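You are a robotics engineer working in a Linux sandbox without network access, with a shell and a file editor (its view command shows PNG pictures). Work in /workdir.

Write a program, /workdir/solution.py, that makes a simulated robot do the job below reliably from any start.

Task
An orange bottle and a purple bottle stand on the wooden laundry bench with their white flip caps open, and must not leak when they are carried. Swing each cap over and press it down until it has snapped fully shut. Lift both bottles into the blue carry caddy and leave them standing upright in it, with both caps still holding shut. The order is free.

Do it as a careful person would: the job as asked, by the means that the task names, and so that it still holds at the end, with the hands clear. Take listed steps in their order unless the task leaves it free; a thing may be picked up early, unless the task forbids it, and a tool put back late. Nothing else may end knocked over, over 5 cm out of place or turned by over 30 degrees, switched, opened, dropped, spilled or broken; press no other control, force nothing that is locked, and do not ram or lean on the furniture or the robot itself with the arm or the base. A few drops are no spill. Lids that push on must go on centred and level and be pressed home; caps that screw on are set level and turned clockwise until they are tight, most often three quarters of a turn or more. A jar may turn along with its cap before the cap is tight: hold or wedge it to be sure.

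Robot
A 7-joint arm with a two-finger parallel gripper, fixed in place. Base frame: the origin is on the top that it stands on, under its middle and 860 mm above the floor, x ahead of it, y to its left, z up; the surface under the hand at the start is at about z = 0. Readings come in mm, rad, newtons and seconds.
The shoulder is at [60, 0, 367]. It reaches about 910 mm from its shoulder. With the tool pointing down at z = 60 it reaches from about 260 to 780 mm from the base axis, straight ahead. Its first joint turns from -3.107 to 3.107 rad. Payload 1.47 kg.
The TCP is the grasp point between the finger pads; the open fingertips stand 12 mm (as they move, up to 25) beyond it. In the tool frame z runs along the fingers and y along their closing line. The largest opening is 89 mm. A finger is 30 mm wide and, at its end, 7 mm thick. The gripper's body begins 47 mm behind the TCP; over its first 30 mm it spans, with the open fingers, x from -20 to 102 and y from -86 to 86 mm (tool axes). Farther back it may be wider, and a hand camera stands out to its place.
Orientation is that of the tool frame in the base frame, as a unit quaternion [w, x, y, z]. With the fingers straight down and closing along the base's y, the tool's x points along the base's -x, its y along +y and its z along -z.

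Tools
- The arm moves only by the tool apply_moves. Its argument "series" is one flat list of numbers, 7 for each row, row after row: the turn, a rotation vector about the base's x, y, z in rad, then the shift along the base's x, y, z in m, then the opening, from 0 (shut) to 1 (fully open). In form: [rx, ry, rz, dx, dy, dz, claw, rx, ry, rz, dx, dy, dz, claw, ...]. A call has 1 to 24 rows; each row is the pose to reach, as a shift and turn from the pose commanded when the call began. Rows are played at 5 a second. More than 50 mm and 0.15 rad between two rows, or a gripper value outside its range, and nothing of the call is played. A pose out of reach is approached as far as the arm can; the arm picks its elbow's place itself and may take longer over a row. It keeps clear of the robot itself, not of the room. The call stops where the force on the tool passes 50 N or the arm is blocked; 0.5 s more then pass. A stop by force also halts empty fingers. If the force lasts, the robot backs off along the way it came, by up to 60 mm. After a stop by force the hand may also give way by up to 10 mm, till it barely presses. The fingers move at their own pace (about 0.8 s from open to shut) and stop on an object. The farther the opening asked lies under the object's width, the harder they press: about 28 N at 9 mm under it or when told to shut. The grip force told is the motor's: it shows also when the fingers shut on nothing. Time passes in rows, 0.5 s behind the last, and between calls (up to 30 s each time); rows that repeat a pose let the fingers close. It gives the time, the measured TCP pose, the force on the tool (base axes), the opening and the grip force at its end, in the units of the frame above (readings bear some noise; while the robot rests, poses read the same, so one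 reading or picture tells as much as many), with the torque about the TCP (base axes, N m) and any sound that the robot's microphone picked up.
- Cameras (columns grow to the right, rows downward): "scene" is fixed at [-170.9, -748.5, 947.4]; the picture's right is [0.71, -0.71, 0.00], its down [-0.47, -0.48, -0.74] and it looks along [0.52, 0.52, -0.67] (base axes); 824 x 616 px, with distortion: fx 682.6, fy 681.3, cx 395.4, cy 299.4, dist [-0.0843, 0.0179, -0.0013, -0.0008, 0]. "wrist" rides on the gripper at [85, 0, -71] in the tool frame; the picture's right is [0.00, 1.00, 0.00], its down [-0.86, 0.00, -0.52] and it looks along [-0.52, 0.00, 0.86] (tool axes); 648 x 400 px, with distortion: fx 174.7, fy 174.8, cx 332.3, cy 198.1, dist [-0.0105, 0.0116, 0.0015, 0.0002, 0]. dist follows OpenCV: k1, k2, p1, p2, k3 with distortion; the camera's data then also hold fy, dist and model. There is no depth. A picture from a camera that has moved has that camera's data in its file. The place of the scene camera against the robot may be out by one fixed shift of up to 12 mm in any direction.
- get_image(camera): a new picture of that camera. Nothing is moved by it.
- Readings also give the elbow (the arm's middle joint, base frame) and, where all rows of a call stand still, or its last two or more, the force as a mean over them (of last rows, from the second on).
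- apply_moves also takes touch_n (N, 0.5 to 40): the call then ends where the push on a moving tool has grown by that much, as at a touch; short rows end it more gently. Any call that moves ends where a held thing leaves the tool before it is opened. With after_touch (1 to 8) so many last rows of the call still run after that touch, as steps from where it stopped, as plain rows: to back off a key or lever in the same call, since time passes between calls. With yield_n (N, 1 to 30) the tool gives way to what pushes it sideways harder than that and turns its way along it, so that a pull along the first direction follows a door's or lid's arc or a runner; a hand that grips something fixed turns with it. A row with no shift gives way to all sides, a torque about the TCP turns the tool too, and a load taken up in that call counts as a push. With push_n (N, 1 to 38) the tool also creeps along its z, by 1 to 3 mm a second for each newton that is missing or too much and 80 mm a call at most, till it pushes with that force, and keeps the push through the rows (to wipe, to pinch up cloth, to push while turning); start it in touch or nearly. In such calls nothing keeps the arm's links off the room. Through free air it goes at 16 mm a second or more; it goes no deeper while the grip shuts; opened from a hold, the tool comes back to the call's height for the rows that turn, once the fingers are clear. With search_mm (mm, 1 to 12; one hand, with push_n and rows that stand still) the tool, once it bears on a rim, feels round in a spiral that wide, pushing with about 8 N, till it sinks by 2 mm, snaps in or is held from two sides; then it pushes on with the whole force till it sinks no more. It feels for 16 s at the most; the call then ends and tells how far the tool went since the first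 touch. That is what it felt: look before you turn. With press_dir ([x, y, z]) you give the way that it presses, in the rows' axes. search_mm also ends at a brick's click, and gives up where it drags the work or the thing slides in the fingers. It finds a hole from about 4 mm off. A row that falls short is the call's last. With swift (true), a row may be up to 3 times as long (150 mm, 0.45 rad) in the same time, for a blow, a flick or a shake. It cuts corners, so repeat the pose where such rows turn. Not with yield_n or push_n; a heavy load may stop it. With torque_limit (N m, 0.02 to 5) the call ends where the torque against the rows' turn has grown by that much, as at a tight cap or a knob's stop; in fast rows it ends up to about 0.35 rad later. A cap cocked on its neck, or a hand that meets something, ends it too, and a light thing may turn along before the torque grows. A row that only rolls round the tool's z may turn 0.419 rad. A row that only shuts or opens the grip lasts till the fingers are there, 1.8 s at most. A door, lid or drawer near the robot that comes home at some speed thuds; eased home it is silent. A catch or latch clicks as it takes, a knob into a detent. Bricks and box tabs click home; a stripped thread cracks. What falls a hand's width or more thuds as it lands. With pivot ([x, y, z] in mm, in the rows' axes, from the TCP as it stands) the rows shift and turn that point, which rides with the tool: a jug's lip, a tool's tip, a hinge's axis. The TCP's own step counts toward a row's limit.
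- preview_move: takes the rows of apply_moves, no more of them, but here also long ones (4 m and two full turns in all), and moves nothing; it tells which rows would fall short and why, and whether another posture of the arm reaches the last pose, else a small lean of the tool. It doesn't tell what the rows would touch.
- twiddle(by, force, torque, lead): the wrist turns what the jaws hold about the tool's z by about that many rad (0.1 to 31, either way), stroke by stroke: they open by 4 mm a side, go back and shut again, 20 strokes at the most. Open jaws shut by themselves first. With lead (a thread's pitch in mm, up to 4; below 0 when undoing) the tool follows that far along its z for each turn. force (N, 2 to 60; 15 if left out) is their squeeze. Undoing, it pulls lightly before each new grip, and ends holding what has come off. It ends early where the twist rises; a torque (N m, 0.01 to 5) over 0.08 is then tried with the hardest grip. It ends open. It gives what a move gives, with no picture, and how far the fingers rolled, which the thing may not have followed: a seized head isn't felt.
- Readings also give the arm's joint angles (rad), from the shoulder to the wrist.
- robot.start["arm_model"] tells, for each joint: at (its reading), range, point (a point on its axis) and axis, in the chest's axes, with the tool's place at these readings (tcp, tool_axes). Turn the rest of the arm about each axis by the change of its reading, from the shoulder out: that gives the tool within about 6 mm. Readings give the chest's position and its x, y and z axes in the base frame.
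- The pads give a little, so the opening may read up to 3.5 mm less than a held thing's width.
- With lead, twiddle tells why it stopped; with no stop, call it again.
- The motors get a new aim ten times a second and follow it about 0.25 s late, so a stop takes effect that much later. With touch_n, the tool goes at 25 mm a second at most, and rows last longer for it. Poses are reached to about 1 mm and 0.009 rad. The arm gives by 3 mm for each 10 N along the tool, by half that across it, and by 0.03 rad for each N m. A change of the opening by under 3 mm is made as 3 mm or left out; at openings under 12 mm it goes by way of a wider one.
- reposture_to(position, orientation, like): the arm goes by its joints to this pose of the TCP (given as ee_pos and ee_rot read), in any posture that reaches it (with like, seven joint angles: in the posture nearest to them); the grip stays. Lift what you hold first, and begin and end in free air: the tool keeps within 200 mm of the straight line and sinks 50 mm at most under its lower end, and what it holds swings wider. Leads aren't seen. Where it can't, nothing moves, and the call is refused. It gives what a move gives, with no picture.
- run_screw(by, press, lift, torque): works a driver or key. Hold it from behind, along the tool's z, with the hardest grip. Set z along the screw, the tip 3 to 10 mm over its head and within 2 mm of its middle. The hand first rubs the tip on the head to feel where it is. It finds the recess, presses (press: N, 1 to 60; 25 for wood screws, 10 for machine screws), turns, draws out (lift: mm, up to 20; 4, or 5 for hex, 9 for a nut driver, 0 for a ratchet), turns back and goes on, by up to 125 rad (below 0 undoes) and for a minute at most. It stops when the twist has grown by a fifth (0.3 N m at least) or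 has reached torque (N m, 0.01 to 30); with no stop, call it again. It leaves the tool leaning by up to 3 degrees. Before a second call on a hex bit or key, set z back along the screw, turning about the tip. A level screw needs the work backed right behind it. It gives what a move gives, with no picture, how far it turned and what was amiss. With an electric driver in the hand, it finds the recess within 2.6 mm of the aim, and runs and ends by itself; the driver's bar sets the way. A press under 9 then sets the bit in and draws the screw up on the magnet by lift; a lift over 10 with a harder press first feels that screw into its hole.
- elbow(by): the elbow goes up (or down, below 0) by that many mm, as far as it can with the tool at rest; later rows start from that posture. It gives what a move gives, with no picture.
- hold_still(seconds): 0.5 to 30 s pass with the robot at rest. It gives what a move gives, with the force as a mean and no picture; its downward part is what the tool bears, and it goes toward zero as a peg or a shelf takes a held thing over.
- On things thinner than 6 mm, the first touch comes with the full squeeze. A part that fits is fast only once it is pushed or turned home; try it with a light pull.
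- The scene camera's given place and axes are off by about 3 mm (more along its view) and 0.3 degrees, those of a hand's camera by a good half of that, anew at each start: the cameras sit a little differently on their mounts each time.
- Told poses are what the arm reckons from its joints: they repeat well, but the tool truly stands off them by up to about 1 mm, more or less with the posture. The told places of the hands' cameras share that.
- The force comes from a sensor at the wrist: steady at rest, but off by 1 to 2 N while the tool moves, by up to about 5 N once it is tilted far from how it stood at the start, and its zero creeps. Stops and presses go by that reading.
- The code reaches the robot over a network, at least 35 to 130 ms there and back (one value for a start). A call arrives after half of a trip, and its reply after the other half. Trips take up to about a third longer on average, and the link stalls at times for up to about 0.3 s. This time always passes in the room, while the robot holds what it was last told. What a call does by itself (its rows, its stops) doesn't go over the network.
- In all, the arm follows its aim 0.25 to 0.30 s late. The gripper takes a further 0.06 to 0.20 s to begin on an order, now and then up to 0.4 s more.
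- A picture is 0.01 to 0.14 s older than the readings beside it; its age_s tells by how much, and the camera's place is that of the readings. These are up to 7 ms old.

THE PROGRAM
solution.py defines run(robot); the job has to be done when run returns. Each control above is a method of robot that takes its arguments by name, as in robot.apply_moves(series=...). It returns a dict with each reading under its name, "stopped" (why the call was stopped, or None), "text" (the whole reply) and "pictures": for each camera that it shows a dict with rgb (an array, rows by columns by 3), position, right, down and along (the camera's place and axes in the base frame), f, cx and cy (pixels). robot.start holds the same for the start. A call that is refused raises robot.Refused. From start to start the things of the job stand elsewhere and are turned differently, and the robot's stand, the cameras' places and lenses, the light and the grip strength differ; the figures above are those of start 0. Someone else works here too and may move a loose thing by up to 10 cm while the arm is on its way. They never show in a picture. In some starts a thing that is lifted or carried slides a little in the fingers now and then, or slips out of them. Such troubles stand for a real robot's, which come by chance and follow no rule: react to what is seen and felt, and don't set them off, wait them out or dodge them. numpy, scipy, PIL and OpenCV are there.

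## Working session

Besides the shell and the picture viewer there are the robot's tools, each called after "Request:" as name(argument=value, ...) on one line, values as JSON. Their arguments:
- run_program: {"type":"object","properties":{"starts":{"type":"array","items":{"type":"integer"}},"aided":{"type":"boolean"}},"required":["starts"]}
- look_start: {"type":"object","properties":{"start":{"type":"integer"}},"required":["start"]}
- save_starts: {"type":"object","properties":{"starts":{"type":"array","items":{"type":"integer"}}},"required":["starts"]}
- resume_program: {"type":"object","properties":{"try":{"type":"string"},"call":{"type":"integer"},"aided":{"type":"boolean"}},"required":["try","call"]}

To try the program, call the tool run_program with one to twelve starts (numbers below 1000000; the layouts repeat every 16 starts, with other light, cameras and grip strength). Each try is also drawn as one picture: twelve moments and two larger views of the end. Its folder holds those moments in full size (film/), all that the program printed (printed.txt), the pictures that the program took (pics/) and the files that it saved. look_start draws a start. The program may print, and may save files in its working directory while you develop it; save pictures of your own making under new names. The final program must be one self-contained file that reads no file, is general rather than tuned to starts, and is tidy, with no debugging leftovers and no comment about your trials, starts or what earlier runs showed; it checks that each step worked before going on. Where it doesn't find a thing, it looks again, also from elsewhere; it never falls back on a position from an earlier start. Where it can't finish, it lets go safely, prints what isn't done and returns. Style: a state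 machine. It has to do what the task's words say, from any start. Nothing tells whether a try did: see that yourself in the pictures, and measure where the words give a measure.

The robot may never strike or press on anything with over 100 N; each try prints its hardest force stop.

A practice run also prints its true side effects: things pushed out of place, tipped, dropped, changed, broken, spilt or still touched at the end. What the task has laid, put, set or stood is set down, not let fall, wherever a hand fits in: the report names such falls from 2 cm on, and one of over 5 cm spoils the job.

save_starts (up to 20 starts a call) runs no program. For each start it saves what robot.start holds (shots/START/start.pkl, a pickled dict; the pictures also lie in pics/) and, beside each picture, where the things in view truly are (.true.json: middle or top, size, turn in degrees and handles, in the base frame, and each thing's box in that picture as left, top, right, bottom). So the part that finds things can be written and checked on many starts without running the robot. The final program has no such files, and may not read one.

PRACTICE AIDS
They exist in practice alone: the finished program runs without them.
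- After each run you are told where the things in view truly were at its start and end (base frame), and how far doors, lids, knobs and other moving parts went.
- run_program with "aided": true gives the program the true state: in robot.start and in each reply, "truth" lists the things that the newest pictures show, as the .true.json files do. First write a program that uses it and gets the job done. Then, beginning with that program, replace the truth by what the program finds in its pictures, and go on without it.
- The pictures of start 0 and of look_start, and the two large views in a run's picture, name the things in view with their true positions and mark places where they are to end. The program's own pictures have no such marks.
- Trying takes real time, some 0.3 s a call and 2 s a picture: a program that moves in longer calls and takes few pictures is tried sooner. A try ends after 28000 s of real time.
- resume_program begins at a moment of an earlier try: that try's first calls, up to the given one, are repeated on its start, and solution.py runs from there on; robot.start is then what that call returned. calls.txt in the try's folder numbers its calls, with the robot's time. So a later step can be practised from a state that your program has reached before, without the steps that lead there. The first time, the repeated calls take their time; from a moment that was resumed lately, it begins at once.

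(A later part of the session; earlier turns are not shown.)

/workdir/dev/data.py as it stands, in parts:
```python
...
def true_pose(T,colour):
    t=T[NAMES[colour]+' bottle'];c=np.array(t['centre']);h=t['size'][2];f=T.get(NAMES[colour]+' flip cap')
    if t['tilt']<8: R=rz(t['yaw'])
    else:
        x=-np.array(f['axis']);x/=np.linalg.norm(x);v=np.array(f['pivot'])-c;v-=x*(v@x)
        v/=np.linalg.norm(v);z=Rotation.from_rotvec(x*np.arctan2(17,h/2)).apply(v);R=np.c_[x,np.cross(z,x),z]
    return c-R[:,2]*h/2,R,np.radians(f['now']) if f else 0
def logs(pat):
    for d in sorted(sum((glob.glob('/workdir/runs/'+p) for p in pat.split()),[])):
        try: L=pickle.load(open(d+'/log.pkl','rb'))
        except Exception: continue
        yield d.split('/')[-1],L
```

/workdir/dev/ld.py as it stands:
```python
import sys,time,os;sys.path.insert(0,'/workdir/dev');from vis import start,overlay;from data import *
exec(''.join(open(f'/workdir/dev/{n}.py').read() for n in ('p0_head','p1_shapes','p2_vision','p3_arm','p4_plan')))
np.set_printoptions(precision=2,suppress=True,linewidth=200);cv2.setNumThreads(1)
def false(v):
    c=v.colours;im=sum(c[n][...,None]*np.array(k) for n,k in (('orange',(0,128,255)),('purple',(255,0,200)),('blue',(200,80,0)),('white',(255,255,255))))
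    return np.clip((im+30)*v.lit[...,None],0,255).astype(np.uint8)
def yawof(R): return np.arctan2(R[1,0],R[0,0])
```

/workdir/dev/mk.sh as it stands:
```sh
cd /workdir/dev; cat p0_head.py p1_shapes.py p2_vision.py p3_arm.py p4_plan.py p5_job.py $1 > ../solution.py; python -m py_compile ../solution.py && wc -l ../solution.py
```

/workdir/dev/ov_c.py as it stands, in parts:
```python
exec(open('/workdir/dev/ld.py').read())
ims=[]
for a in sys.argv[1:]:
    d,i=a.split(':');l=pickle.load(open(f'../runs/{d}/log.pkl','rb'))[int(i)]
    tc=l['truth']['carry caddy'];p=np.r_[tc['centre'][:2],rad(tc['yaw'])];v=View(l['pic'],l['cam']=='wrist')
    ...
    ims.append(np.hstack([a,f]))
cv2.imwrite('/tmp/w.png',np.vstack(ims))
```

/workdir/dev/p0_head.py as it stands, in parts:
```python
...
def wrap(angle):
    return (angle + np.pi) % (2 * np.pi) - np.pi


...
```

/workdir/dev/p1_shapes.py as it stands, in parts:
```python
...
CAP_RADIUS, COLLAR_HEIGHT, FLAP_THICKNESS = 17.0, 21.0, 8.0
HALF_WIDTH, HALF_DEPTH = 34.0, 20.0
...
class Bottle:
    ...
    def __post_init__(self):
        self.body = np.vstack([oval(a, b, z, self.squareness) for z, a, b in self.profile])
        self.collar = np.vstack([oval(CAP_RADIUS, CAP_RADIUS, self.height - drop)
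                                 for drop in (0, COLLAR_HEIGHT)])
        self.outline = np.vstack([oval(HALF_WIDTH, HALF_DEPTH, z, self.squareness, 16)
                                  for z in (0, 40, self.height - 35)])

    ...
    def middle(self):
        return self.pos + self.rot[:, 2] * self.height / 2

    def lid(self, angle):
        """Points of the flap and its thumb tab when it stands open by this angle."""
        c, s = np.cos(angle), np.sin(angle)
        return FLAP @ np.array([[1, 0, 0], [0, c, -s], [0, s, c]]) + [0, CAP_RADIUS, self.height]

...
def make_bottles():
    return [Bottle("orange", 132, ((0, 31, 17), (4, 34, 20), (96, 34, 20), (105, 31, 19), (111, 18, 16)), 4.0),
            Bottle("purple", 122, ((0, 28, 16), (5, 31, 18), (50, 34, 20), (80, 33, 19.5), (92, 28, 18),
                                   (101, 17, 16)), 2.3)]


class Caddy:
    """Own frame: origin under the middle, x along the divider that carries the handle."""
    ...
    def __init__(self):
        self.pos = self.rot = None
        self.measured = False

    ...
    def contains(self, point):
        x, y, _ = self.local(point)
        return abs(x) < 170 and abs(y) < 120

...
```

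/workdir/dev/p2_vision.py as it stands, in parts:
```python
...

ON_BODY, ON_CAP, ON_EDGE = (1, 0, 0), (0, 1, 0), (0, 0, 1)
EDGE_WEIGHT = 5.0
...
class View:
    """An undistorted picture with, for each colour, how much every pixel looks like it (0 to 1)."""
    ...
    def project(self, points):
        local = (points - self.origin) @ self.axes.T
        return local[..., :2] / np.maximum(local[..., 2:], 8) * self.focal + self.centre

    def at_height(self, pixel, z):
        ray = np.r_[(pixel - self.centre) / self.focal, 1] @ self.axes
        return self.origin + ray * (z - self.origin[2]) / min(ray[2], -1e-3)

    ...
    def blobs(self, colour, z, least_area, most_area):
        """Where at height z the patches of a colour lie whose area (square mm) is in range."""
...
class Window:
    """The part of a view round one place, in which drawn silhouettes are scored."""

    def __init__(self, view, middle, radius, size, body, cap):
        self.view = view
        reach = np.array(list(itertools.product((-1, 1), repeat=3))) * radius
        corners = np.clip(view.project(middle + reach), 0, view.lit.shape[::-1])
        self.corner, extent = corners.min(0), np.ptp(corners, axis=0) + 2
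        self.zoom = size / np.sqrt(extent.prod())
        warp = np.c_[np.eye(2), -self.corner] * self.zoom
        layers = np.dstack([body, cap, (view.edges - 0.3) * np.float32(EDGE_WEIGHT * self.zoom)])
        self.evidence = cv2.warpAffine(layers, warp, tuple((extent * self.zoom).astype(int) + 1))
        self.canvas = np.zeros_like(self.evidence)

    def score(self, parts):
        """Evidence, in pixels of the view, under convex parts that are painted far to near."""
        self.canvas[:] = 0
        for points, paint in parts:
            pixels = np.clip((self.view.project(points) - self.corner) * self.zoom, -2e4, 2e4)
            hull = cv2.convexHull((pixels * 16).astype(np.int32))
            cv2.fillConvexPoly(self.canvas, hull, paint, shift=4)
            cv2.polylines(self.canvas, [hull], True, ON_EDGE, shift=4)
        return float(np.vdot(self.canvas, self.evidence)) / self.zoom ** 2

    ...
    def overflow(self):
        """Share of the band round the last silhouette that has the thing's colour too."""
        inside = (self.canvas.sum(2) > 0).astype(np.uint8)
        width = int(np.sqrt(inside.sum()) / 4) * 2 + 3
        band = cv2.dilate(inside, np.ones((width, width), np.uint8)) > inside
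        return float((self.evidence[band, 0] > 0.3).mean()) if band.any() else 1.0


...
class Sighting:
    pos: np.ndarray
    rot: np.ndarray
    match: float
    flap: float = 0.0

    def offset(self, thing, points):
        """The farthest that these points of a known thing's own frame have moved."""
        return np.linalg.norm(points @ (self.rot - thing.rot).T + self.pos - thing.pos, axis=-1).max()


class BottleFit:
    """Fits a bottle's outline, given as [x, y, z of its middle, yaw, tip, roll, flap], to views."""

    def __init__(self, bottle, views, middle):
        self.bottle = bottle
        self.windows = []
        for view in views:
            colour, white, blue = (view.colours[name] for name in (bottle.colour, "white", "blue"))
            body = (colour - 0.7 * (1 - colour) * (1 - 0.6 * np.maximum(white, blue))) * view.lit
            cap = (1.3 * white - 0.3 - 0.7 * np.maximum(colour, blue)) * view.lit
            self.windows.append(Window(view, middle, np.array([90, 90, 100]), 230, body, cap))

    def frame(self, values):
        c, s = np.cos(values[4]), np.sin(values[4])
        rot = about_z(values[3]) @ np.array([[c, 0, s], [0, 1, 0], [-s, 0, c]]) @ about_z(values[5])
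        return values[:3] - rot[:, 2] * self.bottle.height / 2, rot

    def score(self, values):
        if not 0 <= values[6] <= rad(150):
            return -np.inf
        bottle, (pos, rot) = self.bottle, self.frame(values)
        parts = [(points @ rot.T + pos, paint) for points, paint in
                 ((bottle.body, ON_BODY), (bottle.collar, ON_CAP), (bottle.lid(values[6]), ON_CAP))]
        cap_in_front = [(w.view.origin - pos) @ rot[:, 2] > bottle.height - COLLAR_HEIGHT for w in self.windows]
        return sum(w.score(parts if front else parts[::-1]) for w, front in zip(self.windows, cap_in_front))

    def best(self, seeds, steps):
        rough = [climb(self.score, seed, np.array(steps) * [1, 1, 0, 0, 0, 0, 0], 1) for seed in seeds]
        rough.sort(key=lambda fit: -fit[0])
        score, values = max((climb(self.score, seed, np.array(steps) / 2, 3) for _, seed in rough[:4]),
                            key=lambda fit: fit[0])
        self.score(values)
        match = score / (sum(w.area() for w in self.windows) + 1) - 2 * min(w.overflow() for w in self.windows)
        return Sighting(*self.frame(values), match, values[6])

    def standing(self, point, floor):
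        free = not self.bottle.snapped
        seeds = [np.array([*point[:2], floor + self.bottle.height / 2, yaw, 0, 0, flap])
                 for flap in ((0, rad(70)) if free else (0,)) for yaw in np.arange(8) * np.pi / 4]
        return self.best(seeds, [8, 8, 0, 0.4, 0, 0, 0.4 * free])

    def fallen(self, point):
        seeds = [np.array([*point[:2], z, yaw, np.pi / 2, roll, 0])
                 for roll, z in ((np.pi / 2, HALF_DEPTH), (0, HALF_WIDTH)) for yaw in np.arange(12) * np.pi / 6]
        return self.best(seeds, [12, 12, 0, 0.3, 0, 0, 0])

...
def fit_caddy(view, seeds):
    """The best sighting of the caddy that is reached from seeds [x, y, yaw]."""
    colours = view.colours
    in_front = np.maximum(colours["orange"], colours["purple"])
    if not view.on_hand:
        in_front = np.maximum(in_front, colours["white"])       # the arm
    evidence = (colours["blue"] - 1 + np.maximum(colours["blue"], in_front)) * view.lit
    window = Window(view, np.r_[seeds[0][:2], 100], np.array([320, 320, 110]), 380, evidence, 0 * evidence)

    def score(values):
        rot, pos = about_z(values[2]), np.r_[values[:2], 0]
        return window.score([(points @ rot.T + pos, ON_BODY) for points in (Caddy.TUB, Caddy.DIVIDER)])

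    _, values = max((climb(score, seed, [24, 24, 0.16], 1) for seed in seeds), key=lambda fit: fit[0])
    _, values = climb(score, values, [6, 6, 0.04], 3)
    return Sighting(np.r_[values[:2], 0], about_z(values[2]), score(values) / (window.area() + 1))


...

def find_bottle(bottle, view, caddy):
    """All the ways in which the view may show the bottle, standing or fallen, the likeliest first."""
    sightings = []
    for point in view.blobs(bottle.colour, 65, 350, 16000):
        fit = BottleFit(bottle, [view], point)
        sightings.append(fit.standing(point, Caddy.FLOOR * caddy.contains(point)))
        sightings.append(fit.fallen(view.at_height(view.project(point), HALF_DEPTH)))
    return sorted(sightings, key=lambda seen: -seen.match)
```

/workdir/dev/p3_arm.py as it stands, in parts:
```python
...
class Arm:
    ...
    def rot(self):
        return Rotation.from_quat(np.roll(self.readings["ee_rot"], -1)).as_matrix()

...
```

```bash
cd /workdir/runs; sed -n '14,$p' 008_start5/log.txt | cut -c1-170; echo; sed -n '14,$p' 008_start1/log.txt| cut -c1-170; echo; sed -n '14,$p' 008_start20/log.txt| cut -c1-170
```

```text
60.0 INSPECT pics [9] lean 0  orange [270.  99.  66.] yaw 114 flap 0 up snapped err [-3. -0.] -2 -> CHOOSE cpu 0.2
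72.8 GRIP pics [10, 11] lean 30  orange [270.4  98.2  66. ] yaw 115 flap 0 up snapped err [-2.6 -0.8] -1 -> CARRY cpu 0.4
74.2      stopped in row 4: the held thing left the tool; the commanded pose is  [] z 213.3 F [-1.0, -0.3, -0.3] open 24.0
74.2 CARRY pics [] lean 30  caddy [882.5  35.9] 0.3 err [-1.5  3.9] 0.3 orange [270.4  98.2  66. ] yaw 115 flap 0 up snapped -> PUT_BACK cpu 0.0
77.2 PUT_BACK pics [] lean 30  -> CHOOSE cpu 0.0
81.4 MEASURE_CADDY pics [12] lean 30  caddy [882.7  35.9] 0.3 err [-1.3  3.9] 0.3 -> CHOOSE cpu 0.1
81.4 SEARCH pics [13] lean 30  orange [264.4 111.5  66. ] yaw -61 flap 6 up err [-7.6 10.5] 3 -> CHOOSE cpu 0.3
85.9 INSPECT pics [14] lean 0  orange [268.9 100.9  66. ] yaw 119 flap 0 up err [-3.1 -0.1] 3 -> CHOOSE cpu 0.2
95.5 FOLD_CAP pics [15] lean 0  orange [270.4 101.6  66. ] yaw 112 flap 5 up err [-1.6  0.6] -4 -> PRESS_CAP cpu 0.1
97.7      stopped in row 8: the force on the tool changed by as much as was aske [] z 163.8 F [-0.4, 0.1, 2.1] open 0.0
101.4      stopped in row 9: the force on the tool changed by as much as was aske [] z 163.7 F [-0.1, 0.1, 1.9] open 0.0
106.9 PRESS_CAP pics [] lean 0  orange [270.4 101.6  66. ] yaw 112 flap 0 up snapped err [-1.6  0.6] -4 -> CHOOSE cpu 0.0
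110.0 INSPECT pics [16] lean -0  orange [269.1 100.9  66. ] yaw 114 flap 0 up snapped err [-2.9 -0.1] -2 -> CHOOSE cpu 0.2
122.5 GRIP pics [17, 18] lean 30  orange [269.8 100.2  66. ] yaw 116 flap 0 up snapped err [-2.2 -0.8] 0 -> CARRY cpu 0.3
136.0      stopped in row 10: the force on the tool changed by as much as was ask [] z 111.8 F [0.2, -0.2, -2.1] open 40.0
138.8 CARRY pics [19] lean 30  caddy [882.7  35.9] 0.3 err [-1.3  3.9] 0.3 orange [774.9 -28.4  70. ] yaw 45 flap 0 up snapped -> CHOOSE cpu 0.1
141.5 INSPECT pics [20] lean 20  orange [775.5 -28.2  70. ] yaw 47 flap 0 up snapped err [-0.5  0.8] 2 -> CHOOSE cpu 0.3
143.9 INSPECT pics [21] lean 20  purple [745.8 240.5  61. ] yaw -56 flap 0 up snapped err [-1.2  1.5] 2 -> CHOOSE cpu 0.2
143.9      reach index None of 4
143.9 GRIP pics [] lean 20  purple [745.8 240.5  61. ] yaw -56 flap 0 up snapped err [-1.2  1.5] 2 -> CHOOSE cpu 0.1
143.9      reach index None of 4
143.9 GRIP pics [] lean 20  purple [745.8 240.5  61. ] yaw -56 flap 0 up snapped err [-1.2  1.5] 2 -> CHOOSE cpu 0.1
143.9      reach index None of 4
143.9 GRIP pics [] lean 20  purple [745.8 240.5  61. ] yaw -56 flap 0 up snapped err [-1.2  1.5] 2 -> CHOOSE cpu 0.1
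143.9      reach index None of 4
143.9 GRIP pics [] lean 20  purple [745.8 240.5  61. ] yaw -56 flap 0 up snapped err [-1.2  1.5] 2 -> CHOOSE cpu 0.1
143.9      reach index None of 4
143.9 GRIP pics [] lean 20  purple [745.8 240.5  61. ] yaw -56 flap 0 up snapped err [-1.2  1.5] 2 -> CHOOSE cpu 0.1
143.9      reach index None of 4
143.9 GRIP pics [] lean 20  purple [745.8 240.5  61. ] yaw -56 flap 0 up snapped err [-1.2  1.5] 2 -> CHOOSE cpu 0.1
143.9      reach index None of 4
143.9 GRIP pics [] lean 20  purple [745.8 240.5  61. ] yaw -56 flap 0 up snapped err [-1.2  1.5] 2 -> CHOOSE cpu 0.1
143.9      reach index None of 4
143.9 GRIP pics [] lean 20  purple [745.8 240.5  61. ] yaw -56 flap 0 up snapped err [-1.2  1.5] 2 -> CHOOSE cpu 0.1
146.9 FINISH pics [] lean 20  purple [745.8 240.5  61. ] yaw -56 flap 0 up snapped err [-1.2  1.5] 2 -> DONE cpu 0.0

47.1      stopped in row 8: the force on the tool changed by as much as was aske [] z 164.6 F [0.0, 0.1, 0.1] open 0.0
49.4 PRESS_CAP pics [] lean 0  orange [364.4 162.7  66. ] yaw -164 flap 0 up snapped err [-0.6  0.7] 2 -> CHOOSE cpu 0.0
50.9 INSPECT pics [8] lean 0  orange [363.7 162.6  66. ] yaw -164 flap 0 up snapped err [-1.3  0.6] 2 -> CHOOSE cpu 0.2
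62.3 GRIP pics [9, 10] lean -20  orange [363.7 162.6  66. ] yaw -166 flap 0 up snapped err [-1.3  0.6] 0 -> CARRY cpu 0.8
68.9      stopped in row 19: the held thing left the tool; the commanded pose is ['heard: thud'] z 280.7 F [0.0, -0.3, -0.2] open 23.7
68.9 CARRY pics [] lean -20  caddy [705.1  21.2] -0.8 err [1.1 3.2] 0.2 orange [363.7 162.6  66. ] yaw -166 flap 0 up snapped -> PUT_BACK cpu 0.1
71.6 PUT_BACK pics [] lean -20  -> CHOOSE cpu 0.0
75.0 MEASURE_CADDY pics [11] lean 30  caddy [703.1  25.9] 177.4 err [1.1 1.9] 0.4 -> CHOOSE cpu 0.1
75.0 SEARCH pics [12] lean 30  orange [580.6 -13.1  70. ] yaw -73 flap 9 up err [1.6 6.9] -4 -> CHOOSE cpu 0.3
80.1 INSPECT pics [13, 14] lean 20  orange [577.2 -20.3  70. ] yaw -66 flap 26 up err [-1.8 -0.3] 3 -> CHOOSE cpu 0.3
94.2 FOLD_CAP pics [15] lean 15  orange [579.8 -20.3  70. ] yaw -69 flap 12 up err [ 0.8 -0.3] 0 -> PRESS_CAP cpu 0.1
104.8 PRESS_CAP pics [] lean 16  orange [579.8 -20.3  70. ] yaw -69 flap 0 up snapped err [ 0.8 -0.3] 0 -> CHOOSE cpu 0.0
108.6 INSPECT pics [16] lean 20  orange [580.5 -19.7  70. ] yaw 112 flap 0 up snapped err [0.5 0.3] 1 -> CHOOSE cpu 0.2
111.3 INSPECT pics [17] lean 0  purple [280.  -98.2  61. ] yaw -56 flap 0 up snapped err [0.  0.8] 7 -> CHOOSE cpu 0.2
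123.7 GRIP pics [18, 19] lean -20  purple [280.  -97.4  61. ] yaw -64 flap 0 up snapped err [0.  1.6] -1 -> CARRY cpu 0.7
126.1 CARRY pics [] lean -20  caddy [703.1  25.9] 177.4 err [1.1 1.9] 0.4 purple [280.  -97.4  61. ] yaw -64 flap 0 up snapped -> PUT_BACK cpu 0.1
131.2      stopped in row 8: the force on the tool changed by as much as was aske [] z 110.1 F [0.0, -0.2, -2.3] open 33.6
134.5 PUT_BACK pics [] lean -20  purple [280.  -97.4  61. ] yaw -64 flap 0 up snapped err [0.  1.6] -1 -> CHOOSE cpu 0.0
138.4 MEASURE_CADDY pics [20] lean 30  caddy [703.1  25.4] 177.4 err [1.1 1.4] 0.4 purple [280.  -97.4  61. ] yaw -64 flap 0 up snapped err [ 3.  -4.4] -1 -> CHOOSE cpu 0
141.6 INSPECT pics [21] lean 0  purple [277.2 -92.1  61. ] yaw -62 flap 0 up snapped err [0.2 0.9] 1 -> CHOOSE cpu 0.2
153.8 GRIP pics [22, 23] lean -10  purple [277.2 -90.6  61. ] yaw -62 flap 0 up snapped err [0.2 2.4] 1 -> CARRY cpu 0.7
167.8      stopped in row 10: the force on the tool changed by as much as was ask [] z 102.1 F [-0.3, -0.2, -1.7] open 39.6
170.7 CARRY pics [24] lean -10  caddy [703.1  25.4] 177.4 err [1.1 1.4] 0.4 purple [598.4  94.1  65. ] yaw 58 flap 0 up snapped -> CHOOSE cpu 0.2
173.4 INSPECT pics [25] lean -0  purple [600.2  96.6  65. ] yaw -112 flap 0 up snapped err [0.2 0.6] 11 -> CHOOSE cpu 0.2
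175.6 INSPECT pics [26] lean 20  orange [580.6 -19.3  70. ] yaw 109 flap 0 up snapped err [0.6 0.7] -2 -> CHOOSE cpu 0.2
176.9 FINISH pics [] lean 20  orange [580.6 -19.3  70. ] yaw 109 flap 0 up snapped err [0.6 0.7] -2 -> DONE cpu 0.0

46.2      stopped in row 8: the force on the tool changed by as much as was aske [] z 164.9 F [-0.6, 0.0, 0.8] open 0.0
48.5 PRESS_CAP pics [] lean -0  orange [306.4  70.2  66. ] yaw 8 flap 0 up snapped err [-1.6  1.2] 6 -> CHOOSE cpu 0.0
49.9 INSPECT pics [8] lean 0  orange [305.8  69.8  66. ] yaw 6 flap 0 up snapped err [-2.2  0.8] 4 -> CHOOSE cpu 0.2
61.1 GRIP pics [9, 10] lean 10  orange [306.1  69.8  66. ] yaw 6 flap 0 up snapped err [-1.9  0.8] 4 -> CARRY cpu 0.5
74.5      stopped in row 9: the force on the tool changed by as much as was aske [] z 124.4 F [-0.3, 0.1, -2.0] open 40.0
77.7 CARRY pics [11] lean 10  caddy [805.2  -6.5] 85.1 err [-0.8  4.5] 0.1 orange [ 739.2 -109.8   70. ] yaw -35 flap 0 up snapped -> CHOOSE cpu 0.1
79.8 INSPECT pics [12] lean 20  orange [ 740.1 -109.5   70. ] yaw -37 flap 0 up snapped err [-0.9  0.5] -0 -> CHOOSE cpu 0.2
82.8 INSPECT pics [13] lean -0  purple [394.8 -21.9  61. ] yaw 144 flap 0 up snapped err [-1.2  1.1] 4 -> CHOOSE cpu 0.2
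94.7 GRIP pics [14, 15] lean 20  purple [395.6 -21.1  61. ] yaw 141 flap 0 up snapped err [-0.4  1.9] 1 -> CARRY cpu 0.4
96.7      stopped in row 6: the held thing left the tool; the commanded pose is  ['heard: thud'] z 254.8 F [-0.2, 0.3, -0.2] open 23.7
96.7 CARRY pics [] lean 20  caddy [805.2  -6.5] 85.1 err [-0.8  4.5] 0.1 purple [395.6 -21.1  61. ] yaw 141 flap 0 up snapped -> PUT_BACK cpu 0.0
99.5 PUT_BACK pics [] lean 20  -> CHOOSE cpu 0.0
102.0 MEASURE_CADDY pics [16] lean 30  caddy [805.9  -6.1] 85.4 err [-0.1  4.9] 0.4 -> CHOOSE cpu 0.1
102.0 SEARCH pics [17] lean 30  purple [442.1  62.4  20. ] yaw 147 flap 0 LYING err [-5.9 18.4] -0 -> CHOOSE cpu 0.3
105.1 INSPECT pics [18] lean 0  purple [464.9  50.1  61. ] yaw 110 flap 46 up err [16.9  6.1] -37 -> CHOOSE cpu 0.4
106.8 INSPECT pics [19] lean -0  purple [468.1  48.1  61. ] yaw -101 flap 93 up err [20.1  4.1] -68 -> CHOOSE cpu 0.2
112.5 FOLD_CAP pics [20] lean 0  purple [468.1  48.1  61. ] yaw -101 flap 93 up err [20.1  4.1] -68 -> CHOOSE cpu 0.1
115.8 INSPECT pics [21] lean 0  purple [468.7  46.1  61. ] yaw -101 flap 81 up err [20.7  2.1] -68 -> CHOOSE cpu 0.2
120.5 FOLD_CAP pics [22] lean 0  purple [468.7  46.1  61. ] yaw -101 flap 81 up err [20.7  2.1] -68 -> CHOOSE cpu 0.1
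123.1 INSPECT pics [23] lean -0  purple [447.5  45.6  20. ] yaw 147 flap 0 LYING err [-0.5  1.6] -0 -> CHOOSE cpu 0.2
124.6 INSPECT pics [24] lean -0  purple [463.6  48.   61. ] yaw -110 flap 84 up err [15.6  4. ] -77 -> CHOOSE cpu 0.4
136.8 FOLD_CAP pics [25] lean 0  purple [463.2  48.7  61. ] yaw -114 flap 93 up err [15.2  4.7] -81 -> PRESS_CAP cpu 0.1
141.8 PRESS_CAP pics [] lean 0  purple [463.2  48.7  61. ] yaw -114 flap 93 up err [15.2  4.7] -81 -> CHOOSE cpu 0.0
143.8 INSPECT pics [26] lean 0  purple [447.4  46.   20. ] yaw 147 flap 0 LYING err [-0.6  2. ] -0 -> CHOOSE cpu 0.2
170.8      stopped in row 10: the force on the tool changed by as much as was ask [] z 78.0 F [0.0, 0.4, -2.1] open 67.7
174.2 STAND_UP pics [27, 28] lean 46  purple [430.5 -77.7  61. ] yaw 110 flap 0 up err [ -17.5 -121.7] -37 -> CHOOSE cpu 0.5
177.6 INSPECT pics [29] lean 0  purple [428.1 -77.1  61. ] yaw 122 flap 0 up err [-0.9  0.9] 6 -> CHOOSE cpu 0.2
187.9 FOLD_CAP pics [30] lean 0  purple [429.6 -76.4  61. ] yaw 118 flap 3 up err [0.6 1.6] 2 -> PRESS_CAP cpu 0.1
190.2      stopped in row 9: the force on the tool changed by as much as was aske [] z 155.1 F [-0.2, 0.2, 0.1] open 0.0
194.0      stopped in row 10: the force on the tool changed by as much as was ask [] z 154.9 F [-0.3, 0.7, 1.0] open 0.0
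200.1 PRESS_CAP pics [] lean -0  purple [429.6 -76.4  61. ] yaw 118 flap 0 up snapped err [0.6 1.6] 2 -> CHOOSE cpu 0.0
202.8 INSPECT pics [31] lean 0  purple [430.8 -78.5  61. ] yaw 124 flap 0 up snapped err [-1.2  0.5] 5 -> CHOOSE cpu 0.2
215.7 GRIP pics [32, 33] lean 40  purple [431.9 -78.5  61. ] yaw 122 flap 0 up snapped err [-0.1  0.5] 3 -> CARRY cpu 0.5
227.6      stopped in row 10: the force on the tool changed by as much as was ask [] z 102.1 F [0.1, 0.3, -0.4] open 39.6
230.8 CARRY pics [34] lean 40  caddy [805.9  -6.1] 85.4 err [-0.1  4.9] 0.4 purple [747.7 -13.5  65. ] yaw 175 flap 0 up snapped -> CHOOSE cpu 0.2
232.6 INSPECT pics [35] lean 20  purple [747.9 -11.9  65. ] yaw 172 flap 0 up snapped err [-0.1  1.1] 0 -> CHOOSE cpu 0.2
234.5 INSPECT pics [36] lean 20  orange [ 740.2 -109.6   70. ] yaw -40 flap 0 up snapped err [-0.8  0.4] -3 -> CHOOSE cpu 0.2
235.9 FINISH pics [] lean 20  orange [ 740.2 -109.6   70. ] yaw -40 flap 0 up snapped err [-0.8  0.4] -3 -> DONE cpu 0.0
```

```bash
cd /workdir/runs; sed -n '14,$p' 008_start23/log.txt | cut -c1-150
```

```text
57.1      stopped in row 7: the force on the tool changed by as much as was aske [] z 165.1 F [-0.4, 0.2, 2.4] open 0.0
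59.5 PRESS_CAP pics [] lean -0  orange [236.3  75.9  66. ] yaw 16 flap 0 up snapped err [ 3.3 -1.1] 1 -> CHOOSE cpu 0.0
63.4 INSPECT pics [8] lean 20  orange [237.1  77.9  66. ] yaw 15 flap 0 up snapped err [4.1 0.9] -0 -> CHOOSE cpu 0.4
77.1 GRIP pics [9, 10] lean -20  orange [235.6  74.9  66. ] yaw 16 flap 0 up snapped err [ 2.6 -2.1] 1 -> CARRY cpu 0.3
82.9      stopped in row 14: the held thing left the tool; the commanded pose is ['heard: thud'] z 338.2 F [0.3, 1.1, -0.5] open 23.9
82.9 CARRY pics [] lean -20  caddy [894.2 -40.6] 2.9 err [ 3.2 -0.6] -0.1 orange [235.6  74.9  66. ] yaw 16 flap 0 up snapped -> PUT_BACK cpu 0.0
85.6 PUT_BACK pics [] lean -20  -> CHOOSE cpu 0.0
89.6 MEASURE_CADDY pics [11] lean 30  caddy [893.  -40.2] -177.5 err [ 2.  -0.2] -0.5 -> CHOOSE cpu 0.1
89.6 SEARCH pics [12] lean 30  orange [686.6  87.5  20. ] yaw 94 flap 0 LYING err [ 4.6 -2.5] 2 -> CHOOSE cpu 0.3
101.3 INSPECT pics [13, 14, 15] lean 0  -> CHOOSE cpu 0.7
101.3 SEARCH pics [16, 17] lean 0  orange [665.4 106.3  66. ] yaw -9 flap 76 up err [-16.6  16.3] 79 -> CHOOSE cpu 0.5
114.3 INSPECT pics [18, 19, 20] lean 0  -> CHOOSE cpu 1.0
121.8 SEARCH pics [21, 22, 23, 24, 25] lean 30  orange [708.   99.7  66. ] yaw -13 flap 3 up err [26.   9.7] 75 -> CHOOSE cpu 1.5
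135.2 INSPECT pics [26, 27, 28] lean -0  -> CHOOSE cpu 0.6
147.6 SEARCH pics [29, 30, 31, 32, 33, 34, 35] lean 30  orange [623.4  31.3  66. ] yaw -110 flap 104 up err [-58.6 -58.7] -22 -> CHOOSE cpu 2.2
159.8 INSPECT pics [36, 37, 38] lean 0  -> CHOOSE cpu 1.4
171.8 SEARCH pics [39, 40, 41, 42, 43, 44, 45, 46] lean 30  orange [653.   48.9  34. ] yaw -156 flap 0 LYING err [-29.  -41.1] -68 -> CHOOSE cpu 2.7
185.3 INSPECT pics [47, 48, 49] lean -0  -> CHOOSE cpu 1.4
197.6 SEARCH pics [50, 51, 52, 53, 54, 55, 56, 57] lean 30  orange [661.5  52.3  66. ] yaw -122 flap 0 up err [-20.5 -37.7] -34 -> CHOOSE cpu 3.1
211.2 INSPECT pics [58, 59, 60] lean 0  -> CHOOSE cpu 1.5
228.1 SEARCH pics [61, 62, 63, 64, 65, 66, 67, 68, 69, 70, 71] lean 40  orange [709.5  93.7  34. ] yaw 171 flap 0 LYING err [27.5  3.7] 79 -> CHOOSE c
236.4      reach index None of 0
236.4 INSPECT pics [72, 73] lean 35  orange [709.5  93.7  34. ] yaw 171 flap 0 LYING err [27.5  3.7] 79 -> CHOOSE cpu 0.7
245.6      reach index None of 0
245.6 INSPECT pics [74, 75] lean 35  orange [709.5  93.7  34. ] yaw 171 flap 0 LYING err [27.5  3.7] 79 -> CHOOSE cpu 0.7
254.5      reach index None of 0
254.5 INSPECT pics [76, 77] lean 35  orange [709.5  93.7  34. ] yaw 171 flap 0 LYING err [27.5  3.7] 79 -> CHOOSE cpu 0.7
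263.6      reach index None of 0
263.6 INSPECT pics [78, 79] lean 35  orange [709.5  93.7  34. ] yaw 171 flap 0 LYING err [27.5  3.7] 79 -> CHOOSE cpu 0.7
274.0      reach index None of 0
274.0 INSPECT pics [80, 81] lean 35  orange [709.5  93.7  34. ] yaw 171 flap 0 LYING err [27.5  3.7] 79 -> CHOOSE cpu 0.7
282.9      reach index None of 0
282.9 INSPECT pics [82, 83] lean 35  orange [709.5  93.7  34. ] yaw 171 flap 0 LYING err [27.5  3.7] 79 -> CHOOSE cpu 0.5
292.0      reach index None of 0
292.0 INSPECT pics [84, 85] lean 35  orange [709.5  93.7  34. ] yaw 171 flap 0 LYING err [27.5  3.7] 79 -> CHOOSE cpu 0.7
301.0      reach index None of 0
301.0 INSPECT pics [86, 87] lean 35  orange [709.5  93.7  34. ] yaw 171 flap 0 LYING err [27.5  3.7] 79 -> CHOOSE cpu 0.7
310.2      reach index None of 0
310.2 INSPECT pics [88, 89] lean 35  orange [709.5  93.7  34. ] yaw 171 flap 0 LYING err [27.5  3.7] 79 -> CHOOSE cpu 0.6
319.0      reach index None of 0
319.0 INSPECT pics [90, 91] lean 35  orange [709.5  93.7  34. ] yaw 171 flap 0 LYING err [27.5  3.7] 79 -> CHOOSE cpu 0.7
327.9      reach index None of 0
327.9 INSPECT pics [92, 93] lean 35  orange [709.5  93.7  34. ] yaw 171 flap 0 LYING err [27.5  3.7] 79 -> CHOOSE cpu 0.4
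337.0      reach index None of 0
337.0 INSPECT pics [94, 95] lean 35  orange [709.5  93.7  34. ] yaw 171 flap 0 LYING err [27.5  3.7] 79 -> CHOOSE cpu 0.4
345.8      reach index None of 0
345.8 INSPECT pics [96, 97] lean 35  orange [709.5  93.7  34. ] yaw 171 flap 0 LYING err [27.5  3.7] 79 -> CHOOSE cpu 0.5
354.6      reach index None of 0
354.6 INSPECT pics [98, 99] lean 35  orange [709.5  93.7  34. ] yaw 171 flap 0 LYING err [27.5  3.7] 79 -> CHOOSE cpu 0.6
363.4      reach index None of 0
363.4 INSPECT pics [100, 101] lean 35  orange [709.5  93.7  34. ] yaw 171 flap 0 LYING err [27.5  3.7] 79 -> CHOOSE cpu 0.5
372.8      reach index None of 0
372.8 INSPECT pics [102, 103] lean 35  orange [709.5  93.7  34. ] yaw 171 flap 0 LYING err [27.5  3.7] 79 -> CHOOSE cpu 0.4
382.4      reach index None of 0
382.4 INSPECT pics [104, 105] lean 35  orange [709.5  93.7  34. ] yaw 171 flap 0 LYING err [27.5  3.7] 79 -> CHOOSE cpu 0.4
391.1      reach index None of 0
391.1 INSPECT pics [106, 107] lean 35  orange [709.5  93.7  34. ] yaw 171 flap 0 LYING err [27.5  3.7] 79 -> CHOOSE cpu 0.4
399.9      reach index None of 0
399.9 INSPECT pics [108, 109] lean 35  orange [709.5  93.7  34. ] yaw 171 flap 0 LYING err [27.5  3.7] 79 -> CHOOSE cpu 0.4
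408.6      reach index None of 0
408.6 INSPECT pics [110, 111] lean 35  orange [709.5  93.7  34. ] yaw 171 flap 0 LYING err [27.5  3.7] 79 -> CHOOSE cpu 0.6
418.0      reach index None of 0
418.0 INSPECT pics [112, 113] lean 35  orange [709.5  93.7  34. ] yaw 171 flap 0 LYING err [27.5  3.7] 79 -> CHOOSE cpu 0.4
427.5      reach index None of 0
427.5 INSPECT pics [114, 115] lean 35  orange [709.5  93.7  34. ] yaw 171 flap 0 LYING err [27.5  3.7] 79 -> CHOOSE cpu 0.4
430.0 INSPECT pics [116] lean 0  purple [490.   -2.2  61. ] yaw -54 flap 0 up snapped err [ 1.  -3.2] 6 -> CHOOSE cpu 0.2
442.7 GRIP pics [117, 118] lean 30  purple [488.9  -0.7  61. ] yaw -58 flap 0 up snapped err [-0.1 -1.7] 2 -> CARRY cpu 0.4
453.1      stopped in row 10: the force on the tool changed by as much as was ask [] z 102.9 F [0.0, 1.0, -1.6] open 39.9
456.0 CARRY pics [119] lean 30  caddy [893.  -40.2] -177.5 err [ 2.  -0.2] -0.5 purple [794.2  19.5  65. ] yaw -58 flap 0 up snapped -> CHOOSE cpu 0.1
458.3 INSPECT pics [120] lean 20  purple [792.9  17.7  65. ] yaw -62 flap 0 up snapped err [-0.1 -3.3] -2 -> CHOOSE cpu 0.2
459.8 FINISH pics [] lean 20  purple [792.9  17.7  65. ] yaw -62 flap 0 up snapped err [-0.1 -3.3] -2 -> DONE cpu 0.0
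```

```bash
cd /workdir/dev; export OPENBLAS_NUM_THREADS=1
cat > ov_b.py <<'E'
exec(open('/workdir/dev/ld.py').read())
ims=[];B={b.colour:b for b in make_bottles()};C={}
for a in sys.argv[1:]:
    d,i,*w=a.split(':')
    if d not in C: C[d]=pickle.load(open(f'../runs/{d}/log.pkl','rb'))
    l=C[d][int(i)];b=B[w[0] if w else l['who']];p,R,fl=true_pose(l['truth'],b.colour);v=View(l['pic'],l['cam']=='wrist')
    u=v.project(p+R[:,2]*66);k=2.5;M=np.array([[k,0,150-u[0]*k],[0,k,150-u[1]*k]])
    a=cv2.warpAffine(l['pic']['rgb'][:,:,::-1].copy(),M,(300,300),flags=cv2.INTER_CUBIC);f=cv2.warpAffine(false(v),M,(300,300))
    for P in (b.body,b.collar,b.lid(fl)):
        cv2.polylines(f,[cv2.convexHull(((v.project(P@R.T+p)*k+M[:,2])*16).astype(np.int32))],True,(0,255,0),1,cv2.LINE_AA,4)
    cv2.putText(a,d[-7:]+':'+i,(3,15),0,.5,(0,255,0),1);ims.append(np.vstack([a,f]))
while len(ims)%6: ims.append(ims[0]*0)
cv2.imwrite('/tmp/w.png',np.vstack([np.hstack(ims[i:i+6]) for i in range(0,len(ims),6)]))
E
python ov_b.py 008_start23:{12,13,14,15,26,72} 008_start20:{17,18,19,23,24,28}
grep -n "" ../runs/008_start1/calls.txt | sed -n '70,84p' | cut -c1-220
```

```text
70:70 96.5 s apply_moves
71:71 97.5 s apply_moves
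72:72 99.4 s apply_moves
73:73 100.4 s apply_moves
74:74 102.5 s apply_moves
75:75 103.5 s apply_moves
76:76 104.8 s apply_moves
77:77 104.9 s preview_move
78:78 108.6 s apply_moves
79:79 108.7 s get_image
80:80 109.1 s preview_move
81:81 111.3 s apply_moves
82:82 111.4 s get_image
83:83 112.2 s preview_move
84:84 114.3 s apply_moves
```

View /tmp/w.png

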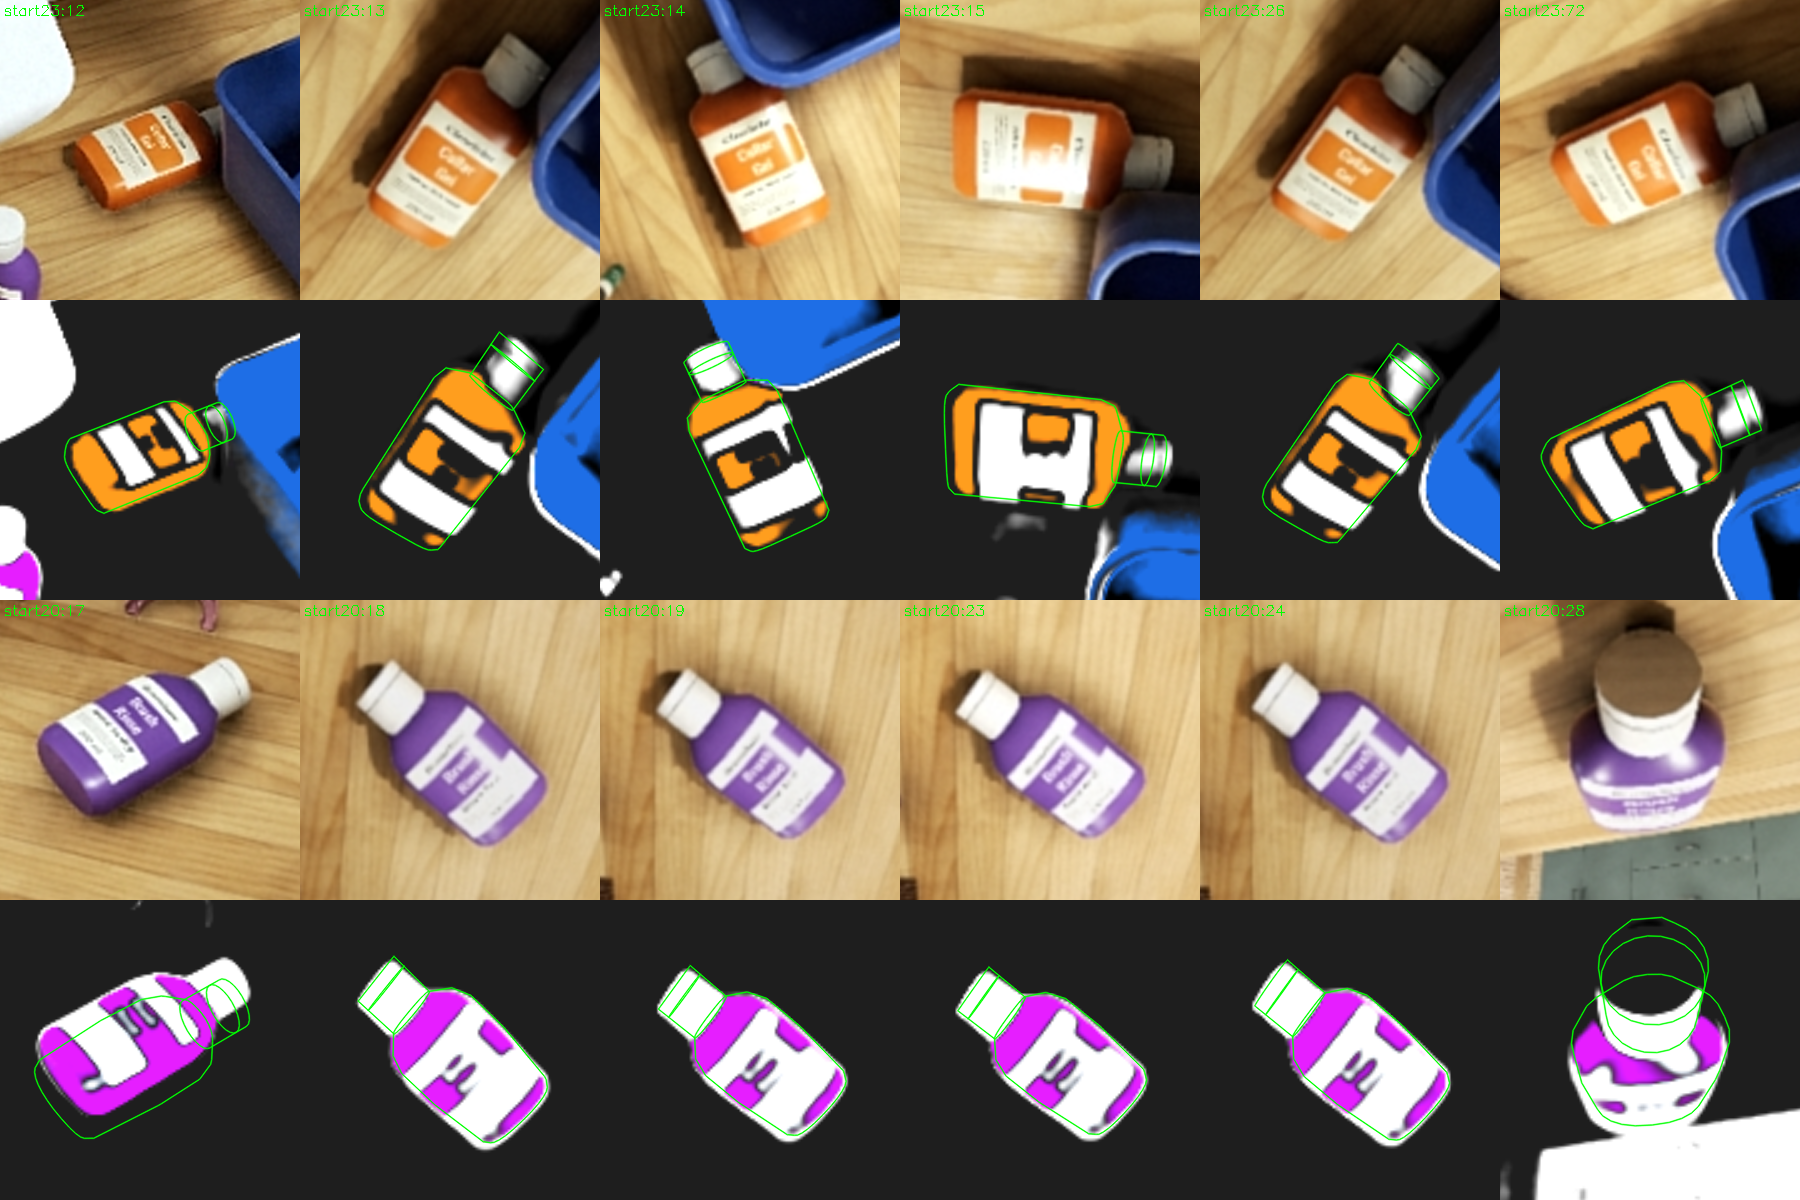

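```bash
cd /workdir/dev; export OPENBLAS_NUM_THREADS=1
python - <<'E'
def sub(fn,a,b):
    s=open(fn).read();assert s.count(a)==1,(fn,a,s.count(a));open(fn,'w').write(s.replace(a,b))
sub('p1_shapes.py','''        self.outline = np''','''        across = np.linspace(-28, 28, 5)
        bulge = HALF_DEPTH * (1 - abs(across / HALF_WIDTH) ** self.squareness) ** (1 / self.squareness)
        self.label = np.array([[x, y, z] for x, y in zip(across, bulge) for z in (14, self.height - 44)])
        self.outline = np''')
s=open('p2_vision.py').read()
s=s.replace('ON_BODY, ON_CAP, ON_EDGE = (1, 0, 0), (0, 1, 0), (0, 0, 1)','ON_EDGE, ON_BODY, ON_CAP, ON_LABEL = (tuple(row) for row in np.eye(4))')
s=s.replace('def __init__(self, view, middle, radius, size, body, cap):','def __init__(self, view, middle, radius, size, layers):')
s=s.replace('layers = np.dstack([body, cap, (view.edges - 0.3) * np.float32(EDGE_WEIGHT * self.zoom)])','layers = np.dstack([(view.edges - 0.3) * np.float32(EDGE_WEIGHT * self.zoom), *layers])')
s=s.replace('''            cv2.polylines(self.canvas, [hull], True, ON_EDGE, shift=4)''','''            if paint is not ON_LABEL:
                cv2.polylines(self.canvas, [hull], True, ON_EDGE, shift=4)''')
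s=s.replace('self.evidence[band, 0] > 0.3','self.evidence[band, 1] > 0.3')
s=s.replace('380, evidence, 0 * evidence)','380, [evidence])')
s=s.replace('''    match: float
    flap''','''    match: float        # evidence for each pixel of the silhouette
    total: float = 0.0
    flap''')
s=s.replace('''    def offset(self, thing''','''    def middle(self, bottle):
        return self.pos + self.rot[:, 2] * bottle.height / 2

    def offset(self, thing''')
s=s.replace('''            self.windows.append(Window(view, middle, np.array([90, 90, 100]), 230, body, cap))''','''            printed = cv2.morphologyEx(np.maximum(colour, 0.8 * white), cv2.MORPH_CLOSE, np.ones((7, 7), np.uint8))
            label = np.maximum(body, (1.4 * printed - 0.4) * view.lit)
            self.windows.append(Window(view, middle, np.array([radius, radius, 100]), 230, [body, cap, label]))''')
s=s.replace('def __init__(self, bottle, views, middle):','def __init__(self, bottle, views, middle, radius=90):')
i=s.index('        bottle, (pos, rot) = self.bottle');j=s.index('    def best(')
s=s[:i]+'''        bottle, (pos, rot) = self.bottle, self.frame(values)
        cap = [(bottle.collar, ON_CAP), (bottle.lid(values[6]), ON_CAP)]
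        total = 0.0
        for window in self.windows:
            _, aside, above = (window.view.origin - pos) @ rot
            body = [(bottle.body, ON_BODY)]
            if abs(aside) > HALF_DEPTH:
                body.append((bottle.label * [1, np.sign(aside), 1], ON_LABEL))
            parts = body + cap if above > bottle.height - COLLAR_HEIGHT else cap[::-1] + body
            total += window.score([(points @ rot.T + pos, paint) for points, paint in parts])
        return total

'''+s[j:]
s=s.replace('return Sighting(*self.frame(values), match, values[6])','return Sighting(*self.frame(values), match, score, values[6])')
i=s.index('def find_bottle')
s=s[:i]+'''def find_bottle(bottle, view, caddy):
    """The places where the view may show the bottle, standing or fallen, the likeliest first."""
    fits = []
    for point in view.blobs(bottle.colour, 65, 200, 16000):
        fit = BottleFit(bottle, [view], point, 130)
        fits.append(fit.standing(point, Caddy.FLOOR * caddy.contains(point)))
        fits.append(fit.fallen(view.at_height(view.project(point), HALF_DEPTH)))
    sightings = []
    for seen in sorted(fits, key=lambda seen: -seen.total):
        if all(np.linalg.norm(seen.middle(bottle) - other.middle(bottle)) > 110 for other in sightings):
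            sightings.append(seen)
    return sorted(sightings, key=lambda seen: -seen.match)


'''
open('p2_vision.py','w').write(s)
E
cat > ev_f.py <<'E'
exec(open('/workdir/dev/ld.py').read())
B={b.colour:b for b in make_bottles()};res={};bad=[];cad=Caddy();tags=sys.argv[2].split(',')
for d,L in logs(sys.argv[1]):
    last=None
    for i,l in enumerate(L[:45]):
        if l['tag'] not in tags or not l['who']: continue
        b=B[l['who']]
        try: p,R,fl=true_pose(l['truth'],b.colour)
        except Exception: continue
        v=View(l['pic'],l['cam']=='wrist');tc=l['truth']['carry caddy'];cad.pos=np.r_[tc['centre'][:2],0];cad.rot=rz(tc['yaw'])
        b.snapped=bool(l['est'][b.colour][3]) if 'est' in l else False
        t=time.time();S=find_bottle(b,v,cad);t=time.time()-t;m=p+R[:,2]*b.height/2
        kind=('up' if R[2,2]>.9 else 'lie')+('C' if cad.contains(m) else '')
        if not S: bad.append((d,i,l['cam'],kind,b.colour,'none'));continue
        s=S[0];dy=wrap(yawof(s.rot)-yawof(R))
        if fl<.1: dy=wrap(2*dy)/2
        ax=np.degrees(np.arccos(np.clip(s.rot[:,2]@R[:,2],-1,1)))
        e=[np.linalg.norm((s.middle(b)-m)[:2]),abs(np.degrees(dy)) if kind[0]=='u' else ax,abs(np.degrees(s.flap-fl)),s.match,t]
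        res.setdefault((l['cam'],kind,b.colour),[]).append(e)
        if e[0]>(5 if v.on_hand else 25) or ax>10 or e[1]>14 or e[2]>25 or e[3]<.35: bad.append((d,i,l['cam'],kind,b.colour,np.array(e),'axis %.0f'%ax))
for k,v in sorted(res.items()): v=np.array(v);print(k,len(v),'mean',v.mean(0),'max',v.max(0)[:3],'minmatch %.2f'%v[:,3].min())
for b in bad[:40]: print(*b)
E
python ev_f.py '007* 008*' inspect,search
```

```text
('scene', 'lie', 'orange') 10 mean [7.44 1.56 0.   0.69 0.23] max [8.8  2.37 0.  ] minmatch 0.67
('scene', 'lie', 'purple') 1 mean [18.72  1.39  0.    0.81  0.23] max [18.72  1.39  0.  ] minmatch 0.81
('scene', 'up', 'orange') 11 mean [11.69  4.94 11.56  0.68  0.54] max [21.59 13.92 31.51] minmatch 0.48
('scene', 'up', 'purple') 10 mean [11.18  2.32  2.01  0.87  0.24] max [18.2   9.27  5.73] minmatch 0.58
('scene', 'upC', 'orange') 1 mean [8.13 1.08 2.86 0.35 0.25] max [8.13 1.08 2.86] minmatch 0.35
('wrist', 'lie', 'orange') 23 mean [ 6.6  16.84  0.    0.63  0.47] max [ 29.63 179.77   0.  ] minmatch 0.40
('wrist', 'lie', 'purple') 6 mean [1.84 1.29 0.   0.79 0.81] max [2.38 2.38 0.  ] minmatch 0.78
('wrist', 'up', 'orange') 22 mean [1.86 1.71 0.72 0.79 0.23] max [4.34 5.46 5.73] minmatch 0.58
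('wrist', 'up', 'purple') 33 mean [1.63 3.55 1.78 0.81 0.23] max [ 4.08 10.92 15.76] minmatch 0.65
('wrist', 'upC', 'orange') 19 mean [1.36 2.07 0.83 0.91 0.32] max [ 3.13  4.16 11.46] minmatch 0.62
('wrist', 'upC', 'purple') 8 mean [ 1.5  15.21  0.    0.8   0.2 ] max [ 2.64 59.    0.  ] minmatch 0.58
008_start14 17 wrist upC purple [ 2.64 59.    0.    0.58  0.34] axis 0
008_start20 1 scene up orange [21.59 13.76 30.08  0.68  0.53] axis 0
008_start23 17 wrist lie orange [5.09 1.29 0.   0.76 0.25] axis 1
008_start23 18 wrist lie orange [5.33 0.94 0.   0.57 0.45] axis 1
008_start23 19 wrist lie orange [ 6.48 10.6   0.    0.4   0.69] axis 11
008_start23 23 wrist lie orange [5.55 3.36 0.   0.78 0.23] axis 3
008_start23 28 wrist lie orange [5.3  2.29 0.   0.73 0.2 ] axis 2
008_start23 36 wrist lie orange [ 24.77 179.77   0.     0.47   0.69] axis 180
008_start23 37 wrist lie orange [ 29.63 178.79   0.     0.46   0.41] axis 179
008_start23 38 wrist lie orange [5.61 0.15 0.   0.6  0.67] axis 0
008_start23 40 wrist lie orange [5.29 0.86 0.   0.59 0.69] axis 1
008_start6 1 scene up orange [ 6.81  2.16 31.51  0.75  0.48] axis 0
008_start8 17 wrist upC purple [ 1.09 37.95  0.    0.76  0.17] axis 0
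```

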